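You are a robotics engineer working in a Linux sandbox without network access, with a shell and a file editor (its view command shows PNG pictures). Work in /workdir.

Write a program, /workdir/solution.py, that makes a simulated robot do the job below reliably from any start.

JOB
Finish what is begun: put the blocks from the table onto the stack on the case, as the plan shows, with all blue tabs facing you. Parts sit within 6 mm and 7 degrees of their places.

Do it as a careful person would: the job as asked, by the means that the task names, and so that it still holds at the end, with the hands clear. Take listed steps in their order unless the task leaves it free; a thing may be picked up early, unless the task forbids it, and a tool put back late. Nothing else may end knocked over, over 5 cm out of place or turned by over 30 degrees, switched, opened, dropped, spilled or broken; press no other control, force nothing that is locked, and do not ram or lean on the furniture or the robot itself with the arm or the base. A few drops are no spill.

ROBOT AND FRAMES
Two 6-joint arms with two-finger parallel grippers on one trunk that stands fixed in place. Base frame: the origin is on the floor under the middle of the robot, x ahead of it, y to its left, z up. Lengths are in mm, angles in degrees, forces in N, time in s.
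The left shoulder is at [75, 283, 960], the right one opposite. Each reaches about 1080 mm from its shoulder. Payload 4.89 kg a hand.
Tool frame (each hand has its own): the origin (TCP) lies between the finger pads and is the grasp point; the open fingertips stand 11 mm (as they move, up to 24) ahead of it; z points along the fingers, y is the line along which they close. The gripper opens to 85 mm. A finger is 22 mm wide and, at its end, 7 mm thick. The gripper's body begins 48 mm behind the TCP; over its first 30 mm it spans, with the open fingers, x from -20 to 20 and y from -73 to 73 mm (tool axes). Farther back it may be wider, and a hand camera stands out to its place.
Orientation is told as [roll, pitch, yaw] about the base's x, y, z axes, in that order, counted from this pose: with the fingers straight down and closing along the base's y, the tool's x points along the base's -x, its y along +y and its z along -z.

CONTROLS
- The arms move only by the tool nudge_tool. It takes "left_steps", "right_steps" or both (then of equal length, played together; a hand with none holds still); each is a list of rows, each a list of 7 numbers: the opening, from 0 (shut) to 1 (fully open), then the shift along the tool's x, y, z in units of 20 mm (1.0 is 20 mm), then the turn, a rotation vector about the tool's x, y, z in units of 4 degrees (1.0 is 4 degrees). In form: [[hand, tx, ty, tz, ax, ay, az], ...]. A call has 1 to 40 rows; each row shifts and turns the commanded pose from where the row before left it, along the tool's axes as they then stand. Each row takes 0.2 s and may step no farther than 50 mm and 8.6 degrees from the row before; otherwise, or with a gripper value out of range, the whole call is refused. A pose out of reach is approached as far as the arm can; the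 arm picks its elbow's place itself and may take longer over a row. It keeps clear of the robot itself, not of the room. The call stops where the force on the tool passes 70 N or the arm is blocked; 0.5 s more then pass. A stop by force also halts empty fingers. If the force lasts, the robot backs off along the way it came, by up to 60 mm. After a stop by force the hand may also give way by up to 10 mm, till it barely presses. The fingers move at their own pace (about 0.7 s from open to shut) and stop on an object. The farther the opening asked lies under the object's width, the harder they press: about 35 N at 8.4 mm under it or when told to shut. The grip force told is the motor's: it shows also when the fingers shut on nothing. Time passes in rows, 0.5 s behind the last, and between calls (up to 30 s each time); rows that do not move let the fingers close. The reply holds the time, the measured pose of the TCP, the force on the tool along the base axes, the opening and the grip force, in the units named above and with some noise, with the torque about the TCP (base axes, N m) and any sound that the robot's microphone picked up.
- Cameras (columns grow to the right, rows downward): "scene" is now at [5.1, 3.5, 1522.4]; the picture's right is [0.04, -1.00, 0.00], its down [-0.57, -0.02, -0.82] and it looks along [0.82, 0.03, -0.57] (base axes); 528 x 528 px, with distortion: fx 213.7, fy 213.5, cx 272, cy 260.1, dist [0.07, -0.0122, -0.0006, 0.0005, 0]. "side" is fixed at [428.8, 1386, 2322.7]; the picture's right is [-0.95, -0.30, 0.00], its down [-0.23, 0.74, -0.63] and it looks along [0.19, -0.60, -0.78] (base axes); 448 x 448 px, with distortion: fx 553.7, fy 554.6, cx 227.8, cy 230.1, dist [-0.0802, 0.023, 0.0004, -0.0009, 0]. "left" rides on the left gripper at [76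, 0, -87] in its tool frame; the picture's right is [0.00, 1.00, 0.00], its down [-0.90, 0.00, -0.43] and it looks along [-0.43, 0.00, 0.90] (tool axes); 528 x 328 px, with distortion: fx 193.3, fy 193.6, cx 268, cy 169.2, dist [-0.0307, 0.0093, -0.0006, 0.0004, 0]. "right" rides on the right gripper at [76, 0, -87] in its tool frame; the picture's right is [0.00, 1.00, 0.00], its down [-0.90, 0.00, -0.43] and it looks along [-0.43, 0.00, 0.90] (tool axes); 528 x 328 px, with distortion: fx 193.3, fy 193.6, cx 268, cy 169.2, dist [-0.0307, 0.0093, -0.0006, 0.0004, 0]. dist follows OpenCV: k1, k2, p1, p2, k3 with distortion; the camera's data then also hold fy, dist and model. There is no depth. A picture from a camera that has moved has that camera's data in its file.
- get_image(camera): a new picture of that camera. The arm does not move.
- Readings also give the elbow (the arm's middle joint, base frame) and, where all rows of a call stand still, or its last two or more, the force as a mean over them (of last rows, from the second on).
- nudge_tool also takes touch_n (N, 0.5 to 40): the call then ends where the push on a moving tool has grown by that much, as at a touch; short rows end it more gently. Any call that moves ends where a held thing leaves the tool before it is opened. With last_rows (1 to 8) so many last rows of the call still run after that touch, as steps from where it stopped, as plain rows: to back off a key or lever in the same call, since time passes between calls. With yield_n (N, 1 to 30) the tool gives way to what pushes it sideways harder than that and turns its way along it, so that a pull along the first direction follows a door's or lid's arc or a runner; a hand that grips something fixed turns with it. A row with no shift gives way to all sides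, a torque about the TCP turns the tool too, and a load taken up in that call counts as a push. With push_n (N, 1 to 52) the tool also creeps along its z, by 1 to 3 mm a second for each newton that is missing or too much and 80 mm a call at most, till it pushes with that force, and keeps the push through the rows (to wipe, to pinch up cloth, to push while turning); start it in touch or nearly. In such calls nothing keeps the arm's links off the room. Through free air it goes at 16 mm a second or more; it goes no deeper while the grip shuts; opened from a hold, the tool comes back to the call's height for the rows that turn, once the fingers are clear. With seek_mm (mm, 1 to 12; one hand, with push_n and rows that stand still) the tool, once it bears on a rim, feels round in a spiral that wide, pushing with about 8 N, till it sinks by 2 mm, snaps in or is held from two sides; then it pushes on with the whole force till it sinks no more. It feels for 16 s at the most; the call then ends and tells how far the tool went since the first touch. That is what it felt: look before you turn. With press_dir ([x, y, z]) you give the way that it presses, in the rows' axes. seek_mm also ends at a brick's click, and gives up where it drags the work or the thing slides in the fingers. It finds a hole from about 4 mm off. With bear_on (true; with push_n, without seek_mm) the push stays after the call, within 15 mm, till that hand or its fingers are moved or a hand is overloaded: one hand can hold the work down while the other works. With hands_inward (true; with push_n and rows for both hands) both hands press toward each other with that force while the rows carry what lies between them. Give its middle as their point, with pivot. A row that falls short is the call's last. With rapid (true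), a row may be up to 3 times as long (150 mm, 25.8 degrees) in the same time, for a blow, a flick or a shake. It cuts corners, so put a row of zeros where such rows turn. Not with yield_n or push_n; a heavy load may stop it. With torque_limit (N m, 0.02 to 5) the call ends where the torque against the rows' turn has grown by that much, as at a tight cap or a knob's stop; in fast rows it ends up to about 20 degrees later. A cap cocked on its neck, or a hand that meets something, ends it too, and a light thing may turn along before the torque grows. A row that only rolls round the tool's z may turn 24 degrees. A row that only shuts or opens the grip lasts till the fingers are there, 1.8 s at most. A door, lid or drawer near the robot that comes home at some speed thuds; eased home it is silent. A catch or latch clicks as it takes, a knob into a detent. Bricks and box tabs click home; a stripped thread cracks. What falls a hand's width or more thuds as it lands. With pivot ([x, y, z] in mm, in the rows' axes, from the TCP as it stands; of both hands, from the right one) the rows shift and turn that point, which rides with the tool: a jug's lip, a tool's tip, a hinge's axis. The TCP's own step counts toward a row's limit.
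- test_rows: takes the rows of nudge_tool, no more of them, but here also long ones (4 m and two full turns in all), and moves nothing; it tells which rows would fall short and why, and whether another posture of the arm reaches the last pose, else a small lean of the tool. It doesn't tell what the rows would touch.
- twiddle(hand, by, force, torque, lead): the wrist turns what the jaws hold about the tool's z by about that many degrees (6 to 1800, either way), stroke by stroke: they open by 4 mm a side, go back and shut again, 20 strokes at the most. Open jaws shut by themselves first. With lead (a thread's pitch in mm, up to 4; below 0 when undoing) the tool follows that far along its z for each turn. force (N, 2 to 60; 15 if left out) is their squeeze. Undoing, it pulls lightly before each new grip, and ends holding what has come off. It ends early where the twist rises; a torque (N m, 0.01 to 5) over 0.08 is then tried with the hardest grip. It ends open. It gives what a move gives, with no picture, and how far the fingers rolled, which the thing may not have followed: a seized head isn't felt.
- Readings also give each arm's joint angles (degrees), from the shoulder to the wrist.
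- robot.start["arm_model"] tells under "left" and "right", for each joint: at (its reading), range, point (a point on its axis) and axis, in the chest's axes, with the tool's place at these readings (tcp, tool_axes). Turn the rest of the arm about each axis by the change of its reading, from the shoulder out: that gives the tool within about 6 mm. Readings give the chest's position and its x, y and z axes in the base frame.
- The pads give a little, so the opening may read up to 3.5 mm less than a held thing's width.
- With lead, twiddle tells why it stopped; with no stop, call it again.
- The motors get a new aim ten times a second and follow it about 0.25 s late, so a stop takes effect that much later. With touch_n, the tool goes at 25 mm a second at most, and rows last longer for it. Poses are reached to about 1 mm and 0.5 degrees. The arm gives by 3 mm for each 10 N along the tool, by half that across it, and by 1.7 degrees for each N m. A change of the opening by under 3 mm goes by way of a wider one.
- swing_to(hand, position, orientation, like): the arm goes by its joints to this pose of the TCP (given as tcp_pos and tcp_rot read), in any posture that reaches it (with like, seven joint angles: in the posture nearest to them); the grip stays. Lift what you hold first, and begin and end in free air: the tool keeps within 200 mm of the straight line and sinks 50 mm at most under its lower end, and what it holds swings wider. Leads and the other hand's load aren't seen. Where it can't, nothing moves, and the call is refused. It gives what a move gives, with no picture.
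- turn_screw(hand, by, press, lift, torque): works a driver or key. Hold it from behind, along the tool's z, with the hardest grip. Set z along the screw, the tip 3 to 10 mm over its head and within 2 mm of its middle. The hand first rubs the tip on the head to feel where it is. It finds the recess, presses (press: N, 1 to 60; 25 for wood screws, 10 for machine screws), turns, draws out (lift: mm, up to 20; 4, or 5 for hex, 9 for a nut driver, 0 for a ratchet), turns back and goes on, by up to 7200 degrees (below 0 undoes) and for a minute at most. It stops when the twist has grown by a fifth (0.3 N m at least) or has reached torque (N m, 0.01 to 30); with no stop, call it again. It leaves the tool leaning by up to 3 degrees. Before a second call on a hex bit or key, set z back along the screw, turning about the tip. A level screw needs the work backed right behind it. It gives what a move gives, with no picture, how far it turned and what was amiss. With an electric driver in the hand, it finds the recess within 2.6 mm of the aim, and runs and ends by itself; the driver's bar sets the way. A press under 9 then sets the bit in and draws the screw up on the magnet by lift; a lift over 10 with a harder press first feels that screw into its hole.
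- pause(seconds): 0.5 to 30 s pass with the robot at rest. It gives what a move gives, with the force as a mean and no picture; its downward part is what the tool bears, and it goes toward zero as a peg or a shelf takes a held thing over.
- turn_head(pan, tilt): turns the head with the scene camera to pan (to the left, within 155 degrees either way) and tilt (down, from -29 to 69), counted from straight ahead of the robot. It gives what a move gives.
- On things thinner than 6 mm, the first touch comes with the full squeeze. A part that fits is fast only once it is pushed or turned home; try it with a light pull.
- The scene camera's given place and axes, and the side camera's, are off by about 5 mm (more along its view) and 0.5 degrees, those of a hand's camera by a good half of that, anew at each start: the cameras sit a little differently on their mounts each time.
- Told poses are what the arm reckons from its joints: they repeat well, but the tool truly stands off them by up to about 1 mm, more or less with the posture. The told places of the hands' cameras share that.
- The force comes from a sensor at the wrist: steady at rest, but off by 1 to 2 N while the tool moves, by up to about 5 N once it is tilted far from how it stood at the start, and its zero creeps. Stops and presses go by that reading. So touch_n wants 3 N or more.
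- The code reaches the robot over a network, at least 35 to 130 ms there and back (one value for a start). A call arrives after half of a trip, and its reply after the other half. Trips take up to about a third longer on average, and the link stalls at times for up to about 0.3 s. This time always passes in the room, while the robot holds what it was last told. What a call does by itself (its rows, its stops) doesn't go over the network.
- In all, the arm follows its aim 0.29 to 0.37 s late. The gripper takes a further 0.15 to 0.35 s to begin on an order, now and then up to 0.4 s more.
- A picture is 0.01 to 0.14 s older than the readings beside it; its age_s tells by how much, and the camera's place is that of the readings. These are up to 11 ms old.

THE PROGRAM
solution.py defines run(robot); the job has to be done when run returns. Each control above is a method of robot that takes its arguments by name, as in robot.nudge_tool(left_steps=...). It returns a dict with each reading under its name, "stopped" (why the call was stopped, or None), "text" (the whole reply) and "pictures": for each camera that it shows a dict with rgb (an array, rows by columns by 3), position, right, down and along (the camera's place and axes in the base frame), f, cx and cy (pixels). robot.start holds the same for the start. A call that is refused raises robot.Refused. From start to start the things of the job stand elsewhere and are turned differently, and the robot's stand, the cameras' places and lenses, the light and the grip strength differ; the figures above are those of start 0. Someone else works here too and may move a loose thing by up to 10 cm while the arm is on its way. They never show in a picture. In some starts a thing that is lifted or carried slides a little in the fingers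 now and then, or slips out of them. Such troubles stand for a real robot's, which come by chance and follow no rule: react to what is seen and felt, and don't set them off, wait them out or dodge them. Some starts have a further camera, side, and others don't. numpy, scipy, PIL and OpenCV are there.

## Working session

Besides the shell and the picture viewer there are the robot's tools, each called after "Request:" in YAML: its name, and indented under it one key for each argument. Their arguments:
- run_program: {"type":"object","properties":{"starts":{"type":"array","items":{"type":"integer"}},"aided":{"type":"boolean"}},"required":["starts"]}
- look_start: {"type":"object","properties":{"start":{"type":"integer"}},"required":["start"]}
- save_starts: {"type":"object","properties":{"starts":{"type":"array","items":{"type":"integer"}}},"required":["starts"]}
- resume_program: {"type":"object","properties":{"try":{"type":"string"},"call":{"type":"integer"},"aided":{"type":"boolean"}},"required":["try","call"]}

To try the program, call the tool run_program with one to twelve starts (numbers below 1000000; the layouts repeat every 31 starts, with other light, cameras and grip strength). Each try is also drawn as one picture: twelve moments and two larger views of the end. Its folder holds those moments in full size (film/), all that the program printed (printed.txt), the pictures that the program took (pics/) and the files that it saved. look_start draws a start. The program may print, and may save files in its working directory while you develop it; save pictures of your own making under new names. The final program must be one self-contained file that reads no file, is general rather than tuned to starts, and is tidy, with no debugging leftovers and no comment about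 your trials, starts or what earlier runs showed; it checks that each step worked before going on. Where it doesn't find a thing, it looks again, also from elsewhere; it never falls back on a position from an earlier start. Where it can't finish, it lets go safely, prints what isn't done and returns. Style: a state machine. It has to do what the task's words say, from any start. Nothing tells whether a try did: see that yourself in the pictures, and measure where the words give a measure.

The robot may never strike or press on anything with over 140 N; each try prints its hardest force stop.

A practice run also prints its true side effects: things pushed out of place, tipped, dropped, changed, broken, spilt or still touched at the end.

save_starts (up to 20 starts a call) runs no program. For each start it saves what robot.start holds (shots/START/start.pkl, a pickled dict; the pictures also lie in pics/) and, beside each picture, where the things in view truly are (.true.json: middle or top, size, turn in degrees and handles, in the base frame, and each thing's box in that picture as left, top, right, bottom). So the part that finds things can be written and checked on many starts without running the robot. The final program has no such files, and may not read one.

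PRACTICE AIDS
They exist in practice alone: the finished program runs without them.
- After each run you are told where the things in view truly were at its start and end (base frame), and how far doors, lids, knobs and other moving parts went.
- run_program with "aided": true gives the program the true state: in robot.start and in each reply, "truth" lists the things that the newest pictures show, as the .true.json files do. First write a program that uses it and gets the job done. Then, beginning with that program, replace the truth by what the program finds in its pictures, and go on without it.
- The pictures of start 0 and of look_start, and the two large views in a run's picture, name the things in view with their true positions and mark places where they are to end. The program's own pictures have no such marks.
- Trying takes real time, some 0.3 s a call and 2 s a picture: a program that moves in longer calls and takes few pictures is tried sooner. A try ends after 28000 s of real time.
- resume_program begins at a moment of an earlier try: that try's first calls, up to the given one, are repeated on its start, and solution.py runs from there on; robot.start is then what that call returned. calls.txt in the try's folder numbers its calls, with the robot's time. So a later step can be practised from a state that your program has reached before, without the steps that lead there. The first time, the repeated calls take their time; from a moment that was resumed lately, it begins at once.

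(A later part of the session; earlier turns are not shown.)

View /workdir/view/a.png

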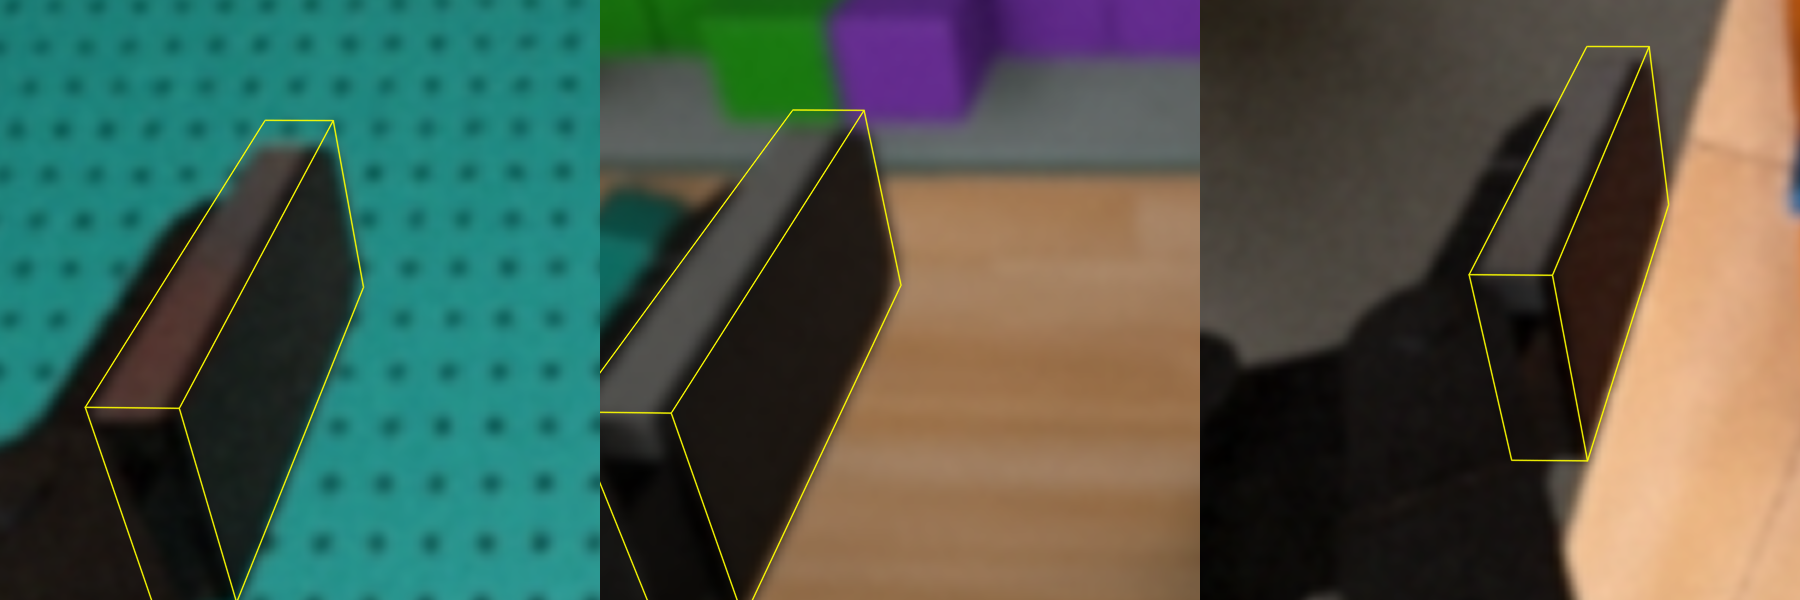

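```bash
cd /workdir && ls -la . dev runs && cat dev/p1.py
```

```text
.:
total 68
drwxr-xr-x  8 agent agent  4096 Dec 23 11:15 .
drwxr-xr-x 22 root  root   4096 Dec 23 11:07 ..
drwxr-xr-x  2 agent agent  4096 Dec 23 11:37 dev
drwxr-xr-x  2 agent agent  4096 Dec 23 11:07 pics
drwxr-xr-x 13 agent agent  4096 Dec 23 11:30 runs
drwxr-xr-x 42 agent agent  4096 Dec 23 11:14 shots
-rw-r--r--  1 agent agent 33804 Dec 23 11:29 solution.py
drwxr-xr-x  3 agent agent  4096 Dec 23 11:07 start0
drwxr-xr-x  2 agent agent  4096 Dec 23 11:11 view

dev:
total 664
drwxr-xr-x 2 agent agent   4096 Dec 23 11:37 .
drwxr-xr-x 8 agent agent   4096 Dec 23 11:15 ..
-rw-r--r-- 1 agent agent   4212 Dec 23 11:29 aided.py
-rw-r--r-- 1 agent agent   1679 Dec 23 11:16 base0.py
-rw-r--r-- 1 agent agent 543062 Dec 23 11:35 col.pkl
-rw-r--r-- 1 agent agent    374 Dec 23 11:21 lay.py
-rw-r--r-- 1 agent agent   1682 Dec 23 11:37 lib.py
-rw-r--r-- 1 agent agent    574 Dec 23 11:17 mont.py
-rw-r--r-- 1 agent agent  18049 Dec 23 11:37 p1.py
-rw-r--r-- 1 agent agent  13300 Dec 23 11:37 p2.py
-rw-r--r-- 1 agent agent  10170 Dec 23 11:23 p3.py
-rw-r--r-- 1 agent agent    772 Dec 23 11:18 t1.py
-rw-r--r-- 1 agent agent    392 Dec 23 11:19 t2.py
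-rw-r--r-- 1 agent agent   1076 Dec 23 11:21 t3.py
-rw-r--r-- 1 agent agent    984 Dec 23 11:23 t4.py
-rw-r--r-- 1 agent agent    352 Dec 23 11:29 t5.py
-rw-r--r-- 1 agent agent   2237 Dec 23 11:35 t6.py
-rw-r--r-- 1 agent agent    837 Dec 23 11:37 t7.py
-rw-r--r-- 1 agent agent   1113 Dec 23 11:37 t8.py
-rw-r--r-- 1 agent agent   1364 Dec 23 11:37 t9.py
-rw-r--r-- 1 agent agent   1399 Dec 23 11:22 truth.py
-rw-r--r-- 1 agent agent    923 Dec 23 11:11 v1.py
-rw-r--r-- 1 agent agent    518 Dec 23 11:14 v2.py
-rw-r--r-- 1 agent agent    755 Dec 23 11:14 v3.py

runs:
total 52
drwxr-xr-x 13 agent agent 4096 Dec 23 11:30 .
drwxr-xr-x  8 agent agent 4096 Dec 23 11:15 ..
drwxr-xr-x  3 agent agent 4096 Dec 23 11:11 002_start1
drwxr-xr-x  4 agent agent 4096 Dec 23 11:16 004_start0
drwxr-xr-x  4 agent agent 4096 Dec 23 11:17 005_start0
drwxr-xr-x  4 agent agent 4096 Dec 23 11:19 006_start0
drwxr-xr-x  4 agent agent 4096 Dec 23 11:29 007_start0
drwxr-xr-x  4 agent agent 4096 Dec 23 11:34 008_start15
drwxr-xr-x  4 agent agent 4096 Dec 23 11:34 008_start16
drwxr-xr-x  4 agent agent 4096 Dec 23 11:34 008_start18
drwxr-xr-x  4 agent agent 4096 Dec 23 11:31 008_start3
drwxr-xr-x  4 agent agent 4096 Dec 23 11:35 008_start33
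drwxr-xr-x  4 agent agent 4096 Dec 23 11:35 008_start39
"""Finish the stack of blocks on the case, as the plan on the board shows.

A state machine (class Job) reads the plan, finds the blocks with the hand cameras,
takes each one by its tab, stands it up and lowers it into its place.  A block that
is out of reach or does not lie tab up is first laid down again.

Units are mm, degrees and N; poses are 4x4 matrices in the base frame.  A block's
frame sits in the middle of its tab's cube: x to the plan's right, y to the plan's
top, z out along the tab.  The stack's frame has the same axes and sits in the
plan's lower left cell.
"""
import itertools

import cv2
import numpy as np
from scipy import ndimage
from scipy.sparse.csgraph import dijkstra
from scipy.spatial import ConvexHull
from scipy.spatial.transform import Rotation

# The blocks: cubes on a grid, one of them with an angled rib (the tab) on its face.
PITCH = 37.5
CUBE = 36.7
PLAY = PITCH - CUBE
RIB_HEIGHT = 13.0
RIB_THICK = 4.0
RIB_OUT = 17.5
RIB_END = 17.5

# The hand, in the tool frame.
FULL_OPEN = 85.0
FINGER_WIDTH = 22.0
CAMERA_MOUNT = np.array([[0.0, -0.9028, -0.4301, 76.0],
                         [1.0, 0.0, 0.0, 0.0],
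                         [0.0, -0.4301, 0.9028, -87.0],
                         [0.0, 0.0, 0.0, 1.0]])
DOWN = np.diag([-1.0, 1.0, -1.0])
UP = np.array([0.0, 0.0, 1.0])

# Distances kept while handling a block.
TIP_GAP = 1.2
HOVER = 45.0
LIFT = 45.0
BACK_OFF = 45.0


class Trouble(Exception):
    """A step did not have the result it should have."""


# ---------------------------------------------------------------- geometry

def frame(rot=np.eye(3), pos=(0, 0, 0)):
    pose = np.eye(4)
    pose[:3, :3], pose[:3, 3] = rot, pos
    return pose


def turn(axes, *angles):
    return Rotation.from_euler(axes, np.squeeze(angles), degrees=True).as_matrix()


def inv(pose):
    return np.linalg.inv(pose)


def apply(pose, points):
    return np.asarray(points) @ pose[:3, :3].T + pose[:3, 3]


def shifted(pose, by):
    return frame(pose[:3, :3], pose[:3, 3] + by)


def unit(v):
    return v / np.maximum(np.linalg.norm(v, axis=-1, keepdims=True), 1e-9)


def to_step(pose):
    """A pose as six numbers: shift and rotation vector."""
    return np.r_[pose[:3, 3], Rotation.from_matrix(pose[:3, :3]).as_rotvec(degrees=True)]


def from_step(step):
    return frame(Rotation.from_rotvec(step[3:], degrees=True).as_matrix(), step[:3])


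def apart(a, b):
    """Distance and angle between two poses."""
    step = to_step(inv(a) @ b)
    return np.linalg.norm(step[:3]), np.linalg.norm(step[3:])


def near(a, b, mm, degrees):
    distance, angle = apart(a, b)
    return distance <= mm and angle <= degrees


class Boxes:
    """Boxes in space: their middles, axes and half sizes."""

    def __init__(self, middle=(), half=(), axes=None):
        self.middle = np.array(middle, float).reshape(-1, 3)
        self.half = np.array(half, float).reshape(-1, 3)
        self.axes = np.tile(np.eye(3), (len(self.middle), 1, 1)) if axes is None else axes

    def __len__(self):
        return len(self.middle)

    def __add__(self, other):
        return Boxes(np.r_[self.middle, other.middle], np.r_[self.half, other.half],
                     np.concatenate([self.axes, other.axes]))

    def at(self, pose):
        return Boxes(apply(pose, self.middle), self.half, pose[:3, :3] @ self.axes)

    def points(self, steps=(-1, 1)):
        local = np.array(list(itertools.product(steps, repeat=3))) * self.half[:, None]
        return (local @ self.axes.transpose(0, 2, 1) + self.middle[:, None]).reshape(-1, 3)

    def distance(self, points):
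        """From each point to the nearest box."""
        local = (points - self.middle[:, None]) @ self.axes
        out = np.maximum(np.abs(local) - self.half[:, None], 0)
        return np.sqrt((out * out).sum(2).min(0, initial=1e12))

    def first_hit(self, origin, rays):
        """For each ray the first box that it meets (-1 for none) and how far away."""
        start = (origin - self.middle)[:, None] @ self.axes
        rate = 1 / (rays @ self.axes + 1e-12)
        mid, span = -start * rate, self.half[:, None] * np.abs(rate)
        enter, leave = (mid - span).max(2), (mid + span).min(2)
        enter = np.where((enter < leave) & (enter > 0), enter, np.inf)
        enter = np.vstack([np.full(len(rays), 1e9), enter])
        return enter.argmin(0) - 1, enter.min(0)


class Block:
    """A piece of the plan, and what is known of the real block."""

    def __init__(self, colour, cells, tab):
        self.colour, self.cells, self.tab = colour, sorted(cells), tab
        self.name = f"{colour} block of column {tab[0] + 1}, row {tab[1] + 1}"
        self.cubes = np.array([[c - tab[0], r - tab[1], 0] for c, r in self.cells]) * PITCH
        self.middle = self.cubes.mean(0)
        along, across = (RIB_END - RIB_OUT) / 2, RIB_OUT - RIB_THICK / 2
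        length, rise = RIB_END + RIB_OUT, (CUBE + RIB_HEIGHT) / 2
        self.body = Boxes(self.cubes, np.full(self.cubes.shape, CUBE / 2))
        self.ribs = Boxes([[along, across, rise], [-across, -along, rise]],
                          np.array([[length, RIB_THICK, RIB_HEIGHT],
                                    [RIB_THICK, length, RIB_HEIGHT]]) / 2)
        pairs = [(a, b) for a, b in itertools.combinations(self.cubes, 2)
                 if np.linalg.norm(a - b) < 1.1 * PITCH]
        self.filling = Boxes([(a + b) / 2 for a, b in pairs],
                             [(np.abs(a - b) + CUBE) / 2 for a, b in pairs])
        self.solid = self.ribs + self.filling
        self.corners = self.solid.points()
        self.skin = np.r_[self.body.points((-1, 0, 1)), self.ribs.points()]
        self.slot = frame(pos=(tab[0] * PITCH, tab[1] * PITCH, 0))
        self.pose = None
        self.stacked = False

    def rests(self, margin=-1.0):
        """The rotations in which the block can lie on a level surface, tab up first.

        Its middle has to be over the outline of its support, by the margin."""
        normals = ConvexHull(self.corners).equations[:, :3]
        found = []
        for down in sorted(np.unique(normals.round(6) + 0, axis=0), key=lambda d: d[2]):
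            rot = Rotation.align_vectors([-UP], [down])[0].as_matrix()
            points = (self.corners - self.middle) @ rot.T
            support = points[points[:, 2] < points[:, 2].min() + 0.01, :2]
            if ConvexHull(support).equations[:, 2].max() < -margin:
                found.append(rot)
        return found

    def lying(self, rot, spot, level):
        """The pose with this rotation, the middle over the spot and the foot at the level."""
        pos = np.r_[spot[:2], 0] - rot @ self.middle
        pos[2] = level - (self.corners @ rot[2]).min()
        return frame(rot, pos)

    def foot(self):
        return apply(self.pose, self.corners)[:, 2].min()

    def centre(self):
        return apply(self.pose, self.middle)


def fingertip(opening):
    """How far the fingertips stand ahead of the TCP; the fingers swing on 57 mm links."""
    return np.sqrt(57.0 ** 2 - (opening / 2 - 6) ** 2) - 33.0


def hand_balls(opening):
    """Balls (x, y, z, radius) that fill the fingers, the gripper and its camera."""
    tip, inner = fingertip(opening), opening / 2
    balls = [(82, 0, -98, 30), (55, 0, -120, 22), (0, 0, -88, 40), (0, 0, -125, 44),
             (0, 0, -165, 44), (0, 0, -205, 44), (0, 0, -255, 50)]
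    for side in (-1, 1):
        for x in (-7.5, 0, 7.5):
            balls += [(x, side * (inner + 3.5), tip - back, 3.5) for back in (3.5, 9)]
        for x in (-4, 4):
            balls += [(x, side * (inner + 7), tip - back, 7) for back in (15, 24, 33)]
        balls += [(0, side * (inner + 12), tip - 46, 12), (0, side * (inner + 20), tip - 62, 17),
                  (0, side * 55, -78, 21), (0, side * 25, -68, 20)]
    return np.array(balls, float)


# ---------------------------------------------------------------- the arms

class Kinematics:
    """Closed-form model of one arm, elbow up.

    Joints: pan, shoulder, elbow, wrist pitch, wrist yaw and roll."""

    def __init__(self, model, chest):
        point, axis = np.array(model["point"]), np.array(model["axis"])
        side = axis[1]
        self.base = point[0] + chest
        self.upper = np.linalg.norm(np.cross(point[3] - point[1], side))
        self.fore = np.linalg.norm(np.cross(point[4] - point[3], side))
        self.fore_aside = (point[4] - point[0]) @ side
        self.wrist_aside = (point[5] - point[0]) @ side
        self.link = abs((point[6] - point[5]) @ axis[5])
        self.hand = abs((model["tcp"] - point[5]) @ axis[6])
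        limits = np.array(model["range"])[[0, 1, 3, 4, 5, 6]] + [3, -3]
        limits[0], limits[2, 0], limits[4] = (-80, 80), 14, (-70, 70)
        self.low, self.high = limits.T

    def joints(self, pose, slack=0.0):
        """The joint angles for a pose of the tool, or None if it is out of reach."""
        x, y, z = pose[:3, 3] - self.hand * pose[:3, 2] - self.base
        out = np.sqrt(max(x * x + y * y - self.wrist_aside ** 2, 1))
        pan = np.arctan2(y, x) - np.arctan2(self.wrist_aside, out)
        c, s = np.cos(pan), np.sin(pan)
        m = np.array([[c, s, 0], [-s, c, 0], [0, 0, 1]]) @ pose[:3, :3] @ DOWN
        pitch = -np.arctan2(m[0, 2], m[2, 2])
        out, z = out - self.link * np.cos(pitch), z - self.link * np.sin(pitch)
        bend = (out * out + z * z - self.upper ** 2 - self.fore ** 2) / (2 * self.upper * self.fore)
        elbow = np.arccos(min(max(bend, -1), 1))
        shoulder = np.arctan2(out, z) - np.arctan2(self.fore * np.sin(elbow),
                                                   self.upper + self.fore * np.cos(elbow))
        q = np.degrees([pan, shoulder, elbow, shoulder + elbow + pitch,
                        np.arctan2(-m[1, 2], np.hypot(m[1, 0], m[1, 1])),
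                        np.arctan2(m[1, 0], m[1, 1])])
        return q if ((q >= self.low - slack) & (q <= self.high + slack)).all() else None

    def forward(self, q):
        """The tool's pose, and balls that fill the forearm and the wrist."""
        shoulder, fore, pitch = np.radians([q[1], q[1] + q[2], q[3] - q[1] - q[2]])
        elbow = np.array([self.upper * np.sin(shoulder), self.fore_aside,
                          self.upper * np.cos(shoulder)])
        wrist = elbow + self.fore * np.array([np.sin(fore), 0, np.cos(fore)])
        knuckle = np.array([wrist[0], self.wrist_aside, wrist[2]])
        link = np.array([np.cos(pitch), 0, np.sin(pitch)])
        plane = frame(turn("z", q[0]), self.base)
        rot = turn("YXZ", -np.degrees(pitch), q[4], q[5]) @ DOWN
        pose = plane @ frame(rot, knuckle + self.link * link + self.hand * rot[:, 2])
        middles = [*np.linspace(elbow, wrist, 9), wrist + 15 * unit(wrist - knuckle),
                   (wrist + knuckle) / 2, knuckle - 15 * link, knuckle + 45 * link]
        return pose, np.c_[apply(plane, middles), [65, 55] + [44] * 7 + [50, 44, 50, 44]]


class Room:
    """What a moving arm has to keep clear of: the table's level and boxes on it."""

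    def __init__(self, level=-np.inf, boxes=Boxes()):
        self.level, self.boxes = level, boxes

    def clearance(self, balls):
        gap = np.minimum(self.boxes.distance(balls[:, :3]), balls[:, 2] - self.level)
        return (gap - balls[:, 3]).min()


class Arm:
    """One arm: its readings, its moves and its camera."""

    def __init__(self, robot, side, readings):
        self.robot, self.side, self.readings = robot, side, readings
        self.sign = 1 if side == "left" else -1
        self.model = Kinematics(robot.start["arm_model"][side], readings["chest position"])
        self.asked = FULL_OPEN
        self.mount = CAMERA_MOUNT
        self.load = None
        self.grasp = None

    @property
    def pose(self):
        return frame(turn("xyz", *self.readings[self.side + "_tcp_rot"]) @ DOWN,
                     self.readings[self.side + "_tcp_pos"])

    @property
    def opening(self):
        return self.readings[self.side + "_opening"]

    @property
    def force(self):
        return np.array(self.readings[self.side + "_contact_force"])

    def look(self):
        picture = self.robot.get_image(camera=self.side)["pictures"][self.side]
        return View(picture, self.pose, self.mount, self.opening)

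    def play(self, steps, **guard):
        """Run steps given in the tool's axes; tell why they were stopped, if they were."""
        rows = [[self.asked / FULL_OPEN, *map(float, s / [20, 20, 20, 4, 4, 4])] for s in steps]
        for first in range(0, len(rows), 40):
            reply = self.robot.nudge_tool(**{self.side + "_steps": rows[first:first + 40]}, **guard)
            self.readings.update(reply)
            if reply["stopped"]:
                return reply["stopped"]
        return None

    def rest(self, rows=3):
        """Stand still and return the mean force."""
        self.play(np.zeros((rows, 6)))
        return self.force

    def grip(self, opening):
        self.asked = float(opening)
        self.rest(4)

    def follow(self, poses, **guard):
        return self.play([to_step(inv(a) @ b) for a, b in zip(poses, poses[1:])], **guard)

    def line(self, goal, pace=12.0, **guard):
        """Go straight to a pose, so many mm a row."""
        start = self.pose
        step = to_step(inv(start) @ goal)
        distance, angle = apart(start, goal)
        shares = np.linspace(0, 1, 2 + int(max(distance / pace, angle / 4)))
        return self.follow([start @ from_step(step * s) for s in shares], **guard)

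    def shift(self, by, pace=12.0, **guard):
        return self.line(shifted(self.pose, by), pace, **guard)

    def settle(self, goal):
        """Take out what a move has left short of its goal."""
        for _ in range(3):
            if near(self.pose, goal, 0.4, 0.25):
                break
            self.line(goal, 4.0)

    def balls(self, q, opening, load=None):
        """Balls that fill the arm, the hand and its load (points in the tool frame)."""
        pose, arm = self.model.forward(q)
        hand = hand_balls(opening)
        if load is not None:
            hand = np.r_[hand, np.c_[load, np.zeros(len(load))]]
        return np.r_[arm, np.c_[apply(pose, hand[:, :3]), hand[:, 3]]]

    def clearance(self, poses, room, opening, load=None):
        """The least clearance at these poses; below zero if one is out of reach."""
        joints = [self.model.joints(pose) for pose in poses]
        if any(q is None for q in joints):
            return -np.inf
        return min(room.clearance(self.balls(q, opening, load)) for q in joints)

    def sweep(self, a, b, mm, degrees):
        """Joint angles from a to b, so close that no step of the tool is longer."""
        count = 2
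        while True:
            joints = np.linspace(a, b, count)
            poses = [self.model.forward(q)[0] for q in joints]
            longest = max(np.max(np.divide(apart(p, n), (mm, degrees)))
                          for p, n in zip(poses, poses[1:]))
            longest = max(longest, np.abs(joints[1] - joints[0]).max() / (1.5 * degrees))
            if longest <= 1:
                return joints
            count = int((count - 1) * longest) + 2

    def route(self, goal, room):
        """Corners of a clear way to the goal, in joint angles."""
        start = self.pose
        load = None if self.load is None else apply(inv(self.grasp), self.load.skin)
        opening = max(self.opening, self.asked)
        nodes = [self.model.joints(start, slack=360), self.model.joints(goal)]
        if nodes[1] is None:
            raise Trouble(f"the {self.side} arm cannot reach its goal")
        margin = min([14.0] + [room.clearance(self.balls(q, opening, load)) - 2 for q in nodes])
        half = self.model.forward((nodes[0] + nodes[1]) / 2)[0]
        chord = frame(half[:3, :3], (start[:3, 3] + goal[:3, 3]) / 2)
        for pose, back, rise in itertools.product((start, goal, half, chord), (0, 50, 130),
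                                                  (0, 40, 90, 150, 220, 300)):
            inward = unit((self.model.base - pose[:3, 3]) * [1, 1, 0])
            q = self.model.joints(shifted(pose, back * inward + rise * UP))
            if q is not None:
                nodes.append(q)
        marks = np.array([np.r_[self.model.forward(q)[0][:3, 3], q] for q in nodes])
        cost = np.linalg.norm(marks[:, None] - marks, axis=2) + 20
        clear = set()
        while True:
            before = dijkstra(cost, indices=1, return_predecessors=True)[1]
            if before[0] < 0:
                raise Trouble(f"no clear way for the {self.side} arm")
            way = [0]
            while way[-1] != 1:
                way.append(before[way[-1]])
            for a, b in set(zip(way, way[1:])) - clear:
                if room.clearance(self.balls(nodes[b], opening, load)) < margin:
                    cost[b] = cost[:, b] = np.inf
                elif all(room.clearance(self.balls(q, opening, load)) >= margin
                         for q in self.sweep(nodes[a], nodes[b], 14, 6)):
                    clear.add((a, b))
                else:
                    cost[a, b] = cost[b, a] = np.inf
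            if clear.issuperset(zip(way, way[1:])):
                return [nodes[i] for i in way]

    def travel(self, goal, room):
        """Go to a pose by a clear way, with a soft start and end."""
        corners = self.route(goal, room)
        pace = (40, 8) if self.load is None else (28, 7)
        joints = np.vstack([corners[0]] + [self.sweep(a, b, *pace)[1:]
                                           for a, b in zip(corners, corners[1:])])
        last = len(joints) - 1
        times = np.unique(np.r_[np.arange(last + 1), 0.35, last - 0.35])
        joints = np.transpose([np.interp(times, np.arange(last + 1), q) for q in joints.T])
        stopped = self.follow([self.model.forward(q)[0] for q in joints])
        if stopped or not near(self.pose, goal, 8, 3):
            raise Trouble(f"the {self.side} arm did not arrive ({stopped})")
```

```bash
cd /workdir && cat dev/p2.py
```

```text
# ---------------------------------------------------------------- seeing

# Ranges of hue (degrees) and saturation, and the least brightness.
PALETTE = {
    "red": (-1, 16, 0.62, 2, 0.15), "orange": (17, 33, 0.72, 2, 0.2),
    "yellow": (30, 55, 0.72, 2, 0.15), "green": (90, 138, 0.42, 2, 0.08),
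    "teal": (144, 187, 0.42, 2, 0.1), "blue": (213, 250, 0.38, 2, 0.06),
    "purple": (255, 300, 0.36, 2, 0.1), "pink": (312, 359, 0.3, 0.85, 0.15),
    "white": (-200, 200, -1, 0.24, 0.28), "tab": (189, 213, 0.38, 2, 0.1),
    "wood": (17, 38, 0.24, 0.7, 0.3),
}
BLOCK_COLOURS = list(PALETTE)[:9]
EDGE_RADIUS = 1.2
RIB_RADIUS = 0.5
PIXEL_ORIGIN = 0.0
PAD_THICK = 7.0
PAD_OUT = 0.35


def finger_outlines(opening):
    """Corners of the convex parts of the fingers that the hand camera sees."""
    tip, inner = fingertip(opening), opening / 2
    parts = [(11.5, [(inner, tip), (inner + 7.5, tip), (inner, tip - 40), (inner + 7.5, tip - 40)]),
             (10.5, [(inner + 7, tip - 9), (inner + 14, tip - 12), (inner + 16, tip - 42),
                     (inner + 2, tip - 42)]),
             (14.0, [(inner, tip - 41), (inner + 14, tip - 41), (21, -72), (8, -72)]),
             (13.5, [(inner + 8, tip - 41), (inner + 31, tip - 44), (inner + 34, tip - 52),
                     (70, -72), (20, -72)]),
             (19.5, [(0, -50), (24, -50), (24, -72), (0, -72)])]
    return [np.array([(x, side * y, z) for y, z in outline for x in (-half, half)])
            for half, outline in parts for side in (-1, 1)]


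class View:
    """A picture of a hand camera, with the place it was taken from."""

    def __init__(self, picture, tool, mount, opening):
        self.rgb = cv2.GaussianBlur(np.asarray(picture["rgb"], np.float32) / 255, (0, 0), 0.6)
        self.hsv = cv2.cvtColor(self.rgb, cv2.COLOR_RGB2HSV)
        self.focal = np.array([picture["f"], picture.get("fy", picture["f"])])
        self.centre = np.array([picture["cx"], picture["cy"]]) + PIXEL_ORIGIN
        self.lens = np.array(picture.get("dist", np.zeros(5)), float)
        self.tool, self.opening = tool, opening
        self.shares = {}
        self.set_mount(mount)

    def set_mount(self, mount):
        self.pose = self.tool @ mount
        self.eye = self.pose[:3, 3]
        self.usable = np.ones(self.rgb.shape[:2], np.float32)
        for outline in finger_outlines(self.opening):
            self.hide(apply(self.tool, outline))

    def hide(self, corners):
        """Leave the part of the picture that these points span out of account."""
        if ((corners - self.eye) @ self.pose[:3, 2]).min() > 10:
            hull = cv2.convexHull(self.project(corners).round().astype(np.int32))
            cv2.fillConvexPoly(self.usable, hull, 0)

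    def project(self, points):
        local = (points - self.eye) @ self.pose[:3, :3]
        x, y = np.clip(local[:, :2] / np.maximum(local[:, 2:], 1e-3), -3, 3).T
        k1, k2, p1, p2, k3 = self.lens
        r2 = np.minimum(x * x + y * y, 3.5)
        gain = 1 + r2 * (k1 + r2 * (k2 + r2 * k3))
        return np.c_[x * gain + 2 * p1 * x * y + p2 * (r2 + 2 * x * x),
                     y * gain + 2 * p2 * x * y + p1 * (r2 + 2 * y * y)] * self.focal + self.centre

    def flatten(self, pixels):
        """Pixels as points one unit ahead of an ideal camera."""
        bent = ((pixels - self.centre) / self.focal).reshape(-1, 1, 2)
        return cv2.undistortPoints(bent, np.eye(3), self.lens)[:, 0]

    def rays(self, flat):
        return unit(np.c_[flat, np.ones(len(flat))]) @ self.pose[:3, :3].T

    def share(self, colour):
        """For each pixel, from 0 to 1, how well it has this colour."""
        if colour not in self.shares:
            hue, saturation, value = self.hsv.transpose(2, 0, 1)
            if colour == "finger":
                margins = [(0.45 - value) / 0.15]
            else:
                first, last, pale, vivid, dark = PALETTE[colour]
                off = np.abs((hue - (first + last) / 2 + 180) % 360 - 180)
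                margins = [((last - first) / 2 - off) / 5, (saturation - pale) / 0.14,
                           (vivid - saturation) / 0.14, (value - dark) / 0.05]
            self.shares[colour] = np.prod(np.clip(np.array(margins) + 0.5, 0, 1), 0, np.float32)
        return self.shares[colour]


def sample(image, pixels):
    """The image's values at these pixels; zero outside."""
    spots = pixels.reshape(len(pixels), -1, 2).astype(np.float32)
    return cv2.remap(image, spots, None, cv2.INTER_LINEAR).reshape(pixels.shape[:-1] + image.shape[2:])


class Model:
    """Coloured boxes that move as one, with points along their edges."""

    def __init__(self, parts):
        """parts: (colour, boxes to take edges from, boxes that fill it, edge radius)."""
        self.solid, self.colours, rows, tints = Boxes(), [], [], []
        for colour, boxes, filling, radius in parts:
            self.solid += filling
            self.colours += [colour] * len(filling)
            for middle, half, axes in zip(boxes.middle, boxes.half - radius, boxes.axes):
                for k, a, b in itertools.product(range(3), (-1, 1), (-1, 1)):
                    one, two = a * axes[:, k - 1], b * axes[:, k - 2]
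                    edge = middle + one * half[k - 1] + two * half[k - 2]
                    count = max(1, round(half[k] / 2.2))
                    for t in (np.arange(count) - (count - 1) / 2) * 1.8 * half[k] / count:
                        rows.append(np.r_[edge + t * axes[:, k], one, two, radius])
                        tints.append(colour)
        self.edges, self.tints, self.colours = np.array(rows), np.array(tints), np.array(self.colours)

    @staticmethod
    def of(*placed):
        """The model of blocks, each given with its pose in the model's frame."""
        parts = []
        for block, pose in placed:
            parts += [("tab", block.ribs.at(pose), block.ribs.at(pose), RIB_RADIUS),
                      (block.colour, block.body.at(pose), block.filling.at(pose), EDGE_RADIUS)]
        return Model(parts)

    def seen(self, view, pose, others, rays):
        """The colour that each ray meets ("" for none, "other" for other boxes), and how far."""
        hit, depth = (self.solid.at(pose) + others).first_hit(view.eye, rays)
        return np.r_[self.colours, ["other"] * len(others), [""]][hit], depth

    def match(self, view, pose, others, reach):
        """Find the visible edges in a picture, within so many pixels of where the pose puts them.

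        Returns, for each point, the pixels it moves with each of the pose's six steps,
        the pixels it has to move, and how distinct the edge is (0 to 1)."""
        rot, radius = pose[:3, :3], self.edges[:, 9:]
        point = apply(pose, self.edges[:, :3])
        one, two = self.edges[:, 3:6] @ rot.T, self.edges[:, 6:9] @ rot.T
        ray = unit(point - view.eye)
        facing = -np.c_[(ray * one).sum(1), (ray * two).sum(1)]
        crease = facing.min(1) > 0.03
        across = unit(np.cross(ray, np.cross(one, two)))
        across *= np.sign((across * (one + two)).sum(1, keepdims=True) + 1e-9)
        point += radius * np.where(crease[:, None], (one + two) / np.sqrt(2), across)
        pixel = view.project(point)
        keep = np.flatnonzero((facing.max(1) > 0.05) & (sample(view.usable, pixel) > 0.99))
        if not len(keep):
            return np.zeros((0, 6)), np.zeros(0), np.zeros(0)
        point, across, pixel, crease, tint = (a[keep] for a in (point, across, pixel, crease, self.tints))
        along = unit(view.project(point + np.cross(one, two)[keep]) - pixel)
        normal = along[:, ::-1] * [1, -1]
        scale = ((view.project(point + across) - pixel) * normal).sum(1)
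        normal, scale = normal * np.sign(scale)[:, None], np.abs(scale) + 1e-6

        away, beside = np.linalg.norm(point - view.eye, axis=1), across * (0.5 + 1.6 / scale)[:, None]
        inner, inner_depth = self.seen(view, pose, others, unit(point - beside - view.eye))
        outer, outer_depth = self.seen(view, pose, others, unit(point + beside - view.eye))
        depth = self.seen(view, pose, others, unit(point - view.eye))[1]
        valid = (inner == tint) & (depth > away - 2.5) & (crease == (outer == tint))
        for side in (-4, 4):
            valid &= sample(view.usable, pixel + side * normal) > 0.99

        offsets = np.arange(-reach - 3, reach + 3.1, 0.5)
        line = pixel[:, None] + offsets[:, None] * normal[:, None]
        profile = np.mean([sample(view.rgb, line + t * along[:, None] * np.maximum(scale, 0.6)[:, None, None])
                           for t in (-1.6, -0.8, 0, 0.8, 1.6)], 0)
        slope = np.linalg.norm(profile[:, 2:] - profile[:, :-2], axis=2)
        slope *= np.minimum(sample(view.usable, line[:, 2:]), sample(view.usable, line[:, :-2])) > 0.99
        own = np.zeros(line.shape[:2])
        for colour in set(tint):
            own[tint == colour] = sample(view.share(colour), line[tint == colour])
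        inside, outside = own[:, 2:-10], own[:, 10:-2]
        before, here, after = slope[:, 4:-6], slope[:, 5:-5], slope[:, 6:-4]
        distinct = (here ** 2 / (here ** 2 + 0.025 ** 2) * ((here >= before) & (here > after))
                    * (0.2 + 0.8 * inside) * (1 - 0.6 * np.abs(outside - crease[:, None])))
        best = (distinct * here ** 0.3 * np.exp(-(offsets[6:-6] / reach) ** 2)).argmax(1)
        before, here, after, distinct = (a[np.arange(len(best)), best]
                                         for a in (before, here, after, distinct))
        shift = offsets[6 + best] + 0.25 * (after - before) / np.maximum(2 * here - before - after, 1e-6)
        push = across @ rot * scale[:, None]
        rates = np.c_[push, np.radians(np.cross(apply(inv(pose), point), push))]
        return rates[valid], np.clip(shift, -reach - 1, reach + 1)[valid], distinct[valid]

    def fit(self, views, pose, others=Boxes(), reaches=(8, 5, 3, 2, 2), freedom=20.0):
        """Move the pose until the edges lie on those of the pictures.

        freedom tells how far each of the six steps may be expected to go.  Returns the
        pose and the part of the edge points that then have an edge under them."""
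        start, stiffness = pose, np.diag(np.ones(6) / np.square(freedom))
        support = 0.0
        for reach in reaches:
            found = [self.match(view, pose, others, reach) for view in views]
            rates, shift, distinct = (np.concatenate(a) for a in zip(*found))
            if len(shift) < 15:
                return pose, 0.0
            step, gone = np.zeros(6), to_step(inv(start) @ pose)
            for spread in (1.0, 0.6, 0.35, 0.25, 0.25):
                weight = distinct / (1 + ((shift - rates @ step) / (spread * reach)) ** 2) ** 2
                weighted = rates.T * weight / reach
                step = np.linalg.solve(weighted @ rates + stiffness, weighted @ shift - stiffness @ gone)
            pose = pose @ from_step(step)
            support = np.mean(np.minimum(distinct / 0.3, 1) * np.exp(-(shift - rates @ step) ** 2))
        return pose, support

    def overlap(self, views, pose, others=Boxes()):
        """How well the colours in the pictures fill this pose's outline and no more (0 to 1)."""
        colours = sorted(set(self.colours))
        both, either = np.zeros(len(colours)), np.full(len(colours), 10.0)
        for view in views:
            corners = view.project(apply(pose, self.solid.points()))
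            low, high = corners.min(0), corners.max(0)
            low, high = low - 0.12 * (high - low), high + 0.12 * (high - low)
            pixels = low + (high - low) * SCATTER
            pixels = pixels[sample(view.usable, pixels) > 0.99]
            if len(pixels):
                shown = self.seen(view, pose, others, view.rays(view.flatten(pixels)))[0]
                for i, colour in enumerate(colours):
                    share = sample(view.share(colour), pixels) * (shown != "other")
                    both[i] += share[shown == colour].sum()
                    either[i] += np.maximum(share, shown == colour).sum()
        weight = np.where(np.array(colours) == "tab", 3, 1)
        return (weight @ both) / (weight @ either)


SCATTER = np.outer(np.arange(700), [0.7548777, 0.5698403]) % 1


def find_mount(views):
    """Where a camera sits on its hand, from the finger pads in its pictures."""
    inner, tip = views[0].opening / 2 + PAD_OUT, fingertip(views[0].opening)
    pads = Boxes([(0, side * (inner + PAD_THICK / 2), tip - 18.5) for side in (-1, 1)],
                 [(FINGER_WIDTH / 2, PAD_THICK / 2, 18.5)] * 2)
    model = Model([("finger", pads, pads, 0.0)])
    x, y, z = model.edges[:, :3].T
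    outline = (z > tip - 1) | ((x < 0) & (np.abs(y) < inner + 1) & (z > tip - 35))
    model.edges, model.tints = model.edges[outline], model.tints[outline]
    shifts = []
    for view in views:
        view.usable[:] = 1
        pose, support = model.fit([view], view.tool, reaches=(14, 8, 4, 2, 2),
                                  freedom=[5, 5, 5, 0.01, 0.01, 0.01])
        if support > 0.6:
            shifts.append((inv(view.tool) @ pose)[:3, 3])
    if not shifts:
        raise Trouble("a hand camera does not show its fingers")
    return shifted(inv(views[0].tool) @ views[0].pose, -np.median(shifts, axis=0))
```

```bash
cd /workdir && cat dev/p3.py
```

```text
# ---------------------------------------------------------------- planning

class Grasp:
    """A way to hold a block: the tool's pose in the block's frame, and the openings."""

    def __init__(self, pose, width, opening, point):
        self.pose, self.width, self.opening, self.point = pose, width, opening, np.array(point)


def tab_grasps():
    """On the rib that ends up level, so that the pads bear the weight; the camera either side."""
    point = np.array([3.0, RIB_OUT - RIB_THICK / 2, CUBE / 2 + TIP_GAP])
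    return [Grasp(frame(turn("z", flip) @ DOWN, point + fingertip(RIB_THICK) * UP),
                  RIB_THICK, 18.0, point) for flip in (0, 180)]


def free_faces(block):
    """Each cube and direction in which fingers can close on that cube alone."""
    for cube, across in itertools.product(block.cubes, np.r_[np.eye(3), -np.eye(3)]):
        beside = np.linalg.norm(np.abs(block.cubes - cube) - PITCH * np.abs(across), axis=1)
        if beside.min() > 1 and (cube.any() or not across[2]):
            yield cube, across


def cube_grasps(block):
    """On the middle of a cube, from all round."""
    grasps = []
    for (cube, across), angle in itertools.product(free_faces(block), np.radians(range(0, 360, 10))):
        ahead = np.cos(angle) * np.roll(across, 1) + np.sin(angle) * np.roll(across, 2)
        rot = np.c_[np.cross(across, ahead), across, ahead]
        grasps.append(Grasp(frame(rot, cube - (fingertip(CUBE) - 6) * ahead), CUBE, 62.0, cube))
    return grasps


def high_grasps(block):
    """Leaning holds on the upper part of a block that lies tab up: on a cube's rim or a rib."""
    sites = [(cube + (CUBE / 2 - 17) * UP, across, CUBE, 64.0)
             for cube, across in free_faces(block) if not across[2]]
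    sites += [([4, RIB_OUT - RIB_THICK / 2, CUBE / 2 + 2], way * np.eye(3)[1], RIB_THICK, 24.0)
              for way in (1, -1)]
    sites += [([RIB_THICK / 2 - RIB_OUT, -4, CUBE / 2 + 2], way * np.eye(3)[0], RIB_THICK, 24.0)
              for way in (1, -1)]
    grasps = []
    for (point, across, width, opening), lean in itertools.product(sites, np.radians(range(-45, 50, 5))):
        ahead = np.sin(lean) * np.cross(across, UP) - np.cos(lean) * UP
        pos = point + FINGER_WIDTH / 2 * abs(np.sin(lean)) * UP - fingertip(width) * ahead
        grasps.append(Grasp(frame(np.c_[np.cross(across, ahead), across, ahead], pos),
                            width, opening, point))
    return grasps


def awkwardness(rot):
    """0 for a block lying tab up, 1 square on a side, 2 aslant on a side, 3 tab down."""
    if abs(rot[2, 2]) > 0.6:
        return 0 if rot[2, 2] > 0 else 3
    return 1 if np.abs(rot[2]).max() > 0.97 else 2


class World:
    """What has been seen so far, and the plans that follow from it."""

    def __init__(self, arms):
        self.arms = arms
        self.blocks = []
        self.stack = None
        self.level = None
        self.board = Boxes()
        self.spots = np.zeros((0, 2))

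    def loose(self):
        return [b for b in self.blocks if not b.stacked]

    def standing(self):
        return [b for b in self.blocks if b.stacked]

    def case(self):
        """The case under the stack, and its handle."""
        middle = max(c for b in self.blocks for c, _ in b.cells) * PITCH / 2
        half = (self.stack[2, 3] - CUBE / 2 - self.level) / 2
        return Boxes([[middle, -CUBE / 2 - half, 0], [middle, -CUBE / 2 - half, 95]],
                     [[190, half, 96], [70, half / 2, 15]]).at(self.stack)

    def room(self, *without):
        if self.stack is None:
            return Room(boxes=self.board)
        boxes = self.board + self.case()
        for block in self.blocks:
            if block.pose is not None and block not in without:
                boxes += block.solid.at(block.pose)
        return Room(self.level, boxes)

    def next_block(self):
        """The lowest block that has all of its support in place."""
        taken = {cell for b in self.standing() for cell in b.cells}
        ready = [b for b in self.loose()
                 if all(r == 0 or (c, r - 1) in taken or (c, r - 1) in b.cells for c, r in b.cells)]
        middle = np.mean([c for b in self.blocks for c, _ in b.cells])
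        return min(ready, default=None, key=lambda b: (
            min(r for _, r in b.cells), abs(np.mean([c for c, _ in b.cells]) - middle)))

    def headroom(self, block):
        """How far above its place a block is clear of those beside it."""
        rises = [r2 - r + 1 for c, r in block.cells for other in self.standing()
                 if other is not block for c2, r2 in other.cells if abs(c2 - c) == 1]
        return max(rises + [0]) * PITCH + 16

    def reaches_place(self, block, arm, grasp, room):
        tool = self.stack @ block.slot @ grasp.pose
        poses = [tool, shifted(tool, 110 * UP), shifted(tool, -BACK_OFF * tool[:3, 2])]
        return arm.clearance(poses, room, grasp.opening) > 4

    def tab_plan(self, block, pose):
        """The arm and grasp that take a block lying at this pose straight to the stack."""
        if pose[2, 2] < 0.99:
            return None
        room, bare, options = self.room(block), self.room(*self.blocks), []
        inward = np.mean([c for b in self.standing() for c, _ in b.cells]) - block.tab[0]
        for arm, grasp in itertools.product(self.arms, tab_grasps()):
            tool = pose @ grasp.pose
            gap = arm.clearance([tool, shifted(tool, LIFT * UP)], room, grasp.opening)
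            if gap > 7 and self.reaches_place(block, arm, grasp, bare):
                sees_stack = grasp.pose[0, 0] * inward > 0
                cost = np.linalg.norm(tool[:3, 3] - arm.model.base) - 5 * min(gap, 20) - 40 * sees_stack
                options.append((cost, len(options), arm, grasp))
        return min(options)[2:] if options else None

    def in_the_way(self, block, pose):
        """Whether a wrist would meet the block lying here while it sets another one."""
        room = Room(boxes=block.solid.at(pose))
        for other, arm in itertools.product(self.loose(), self.arms):
            tool = self.stack @ other.slot @ tab_grasps()[0].pose
            if other is not block and -np.inf < arm.clearance([tool], room, 18.0) < 12:
                return True
        return False

    def holds(self, block, grasps, skews):
        """The ways to take a block by a cube, the best first: (arm, grasp, tool pose).

        The hand may come a little askew, since the block turns as the fingers close."""
        room, own, options = self.room(block), Room(boxes=block.solid.at(block.pose)), []
        for grasp, skew in itertools.product(grasps, skews):
            pivot = frame(pos=apply(block.pose, grasp.point))
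            tool = pivot @ frame(turn("z", skew)) @ inv(pivot) @ block.pose @ grasp.pose
            if tool[2, 2] > -0.3:
                continue
            poses = [shifted(tool, -back * tool[:3, 2]) for back in (0, HOVER / 2, HOVER)]
            for arm in self.arms:
                gap = arm.clearance(poses + [shifted(tool, LIFT * UP)], room, grasp.opening)
                if gap > 4 and arm.clearance(poses, own, grasp.opening) > 1.5:
                    cost = (60 * tool[2, 2] + abs(skew) - 2 * min(gap, 12)
                            + 0.2 * np.linalg.norm(grasp.point - block.middle)
                            + 0.02 * np.linalg.norm(tool[:3, 3] - arm.model.base)
                            + 0.03 * abs(arm.model.joints(tool)[5]))
                    options.append((cost, len(options), arm, grasp, tool))
        return [option[2:] for option in sorted(options)]

    def lay_plan(self, block, arm, grasp, rest, finished):
        """A free pose on the table, resting so, at which this hold can leave the block."""
        tool = block.lying(rest, (0, 0), self.level) @ grasp.pose
        balls = hand_balls(grasp.opening)
        if tool[2, 2] > -0.4 or (apply(tool, balls[:, :3])[:, 2] - balls[:, 3]).min() < self.level + 4:
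            return None
        room, here = self.room(block), block.centre()[:2]
        free = room.boxes.distance(np.c_[self.spots, np.full(len(self.spots), self.level + CUBE)])
        reach = np.min([np.linalg.norm(self.spots - a.model.base[:2], axis=1) for a in self.arms], 0)
        cost = np.linalg.norm(self.spots - here, axis=1) - 3 * np.minimum(free, 110)
        usable = (free > 70) & (reach < 830)
        usable &= np.linalg.norm(self.spots - arm.model.base[:2], axis=1) < 980
        for spot in self.spots[usable][np.argsort(cost[usable])][:40]:
            poses = [block.lying(turn("z", yaw) @ rest, spot, self.level) for yaw in range(0, 360, 30)]
            for pose in sorted(poses, key=lambda p: apart(p, block.pose)[1]):
                tool = pose @ grasp.pose
                ways = [tool, shifted(tool, LIFT * UP), shifted(tool, -HOVER * tool[:3, 2])]
                if (room.boxes.distance(apply(pose, block.skin)).min() > 25
                        and arm.clearance(ways, Room(boxes=room.boxes), grasp.opening) > 15
                        and arm.clearance(ways, room, grasp.opening) > 3
                        and not self.in_the_way(block, pose)
                        and (not finished or self.tab_plan(block, pose))):
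                    return pose
        return None

    def relay_plan(self, block):
        """How to lay a block down better: (arm, grasp, tool pose to take it, its new pose)."""
        now = awkwardness(block.pose)
        choices = [(cube_grasps(block), (0,))]
        if now == 0:
            choices += [(high_grasps(block), skews) for skews in ((0, -8, 8), (-16, 16), (-24, 24))]
        for grasps, skews in choices:
            holds = self.holds(block, grasps, skews)
            for aim, finished in [(0, True)] + [(aim, False) for aim in range(now)]:
                rests = [rest for rest in block.rests(margin=8) if awkwardness(rest) == aim]
                for (arm, grasp, tool), rest in itertools.product(holds, rests):
                    pose = self.lay_plan(block, arm, grasp, rest, finished)
                    if pose is not None:
                        return arm, grasp, tool, pose
        return None
```

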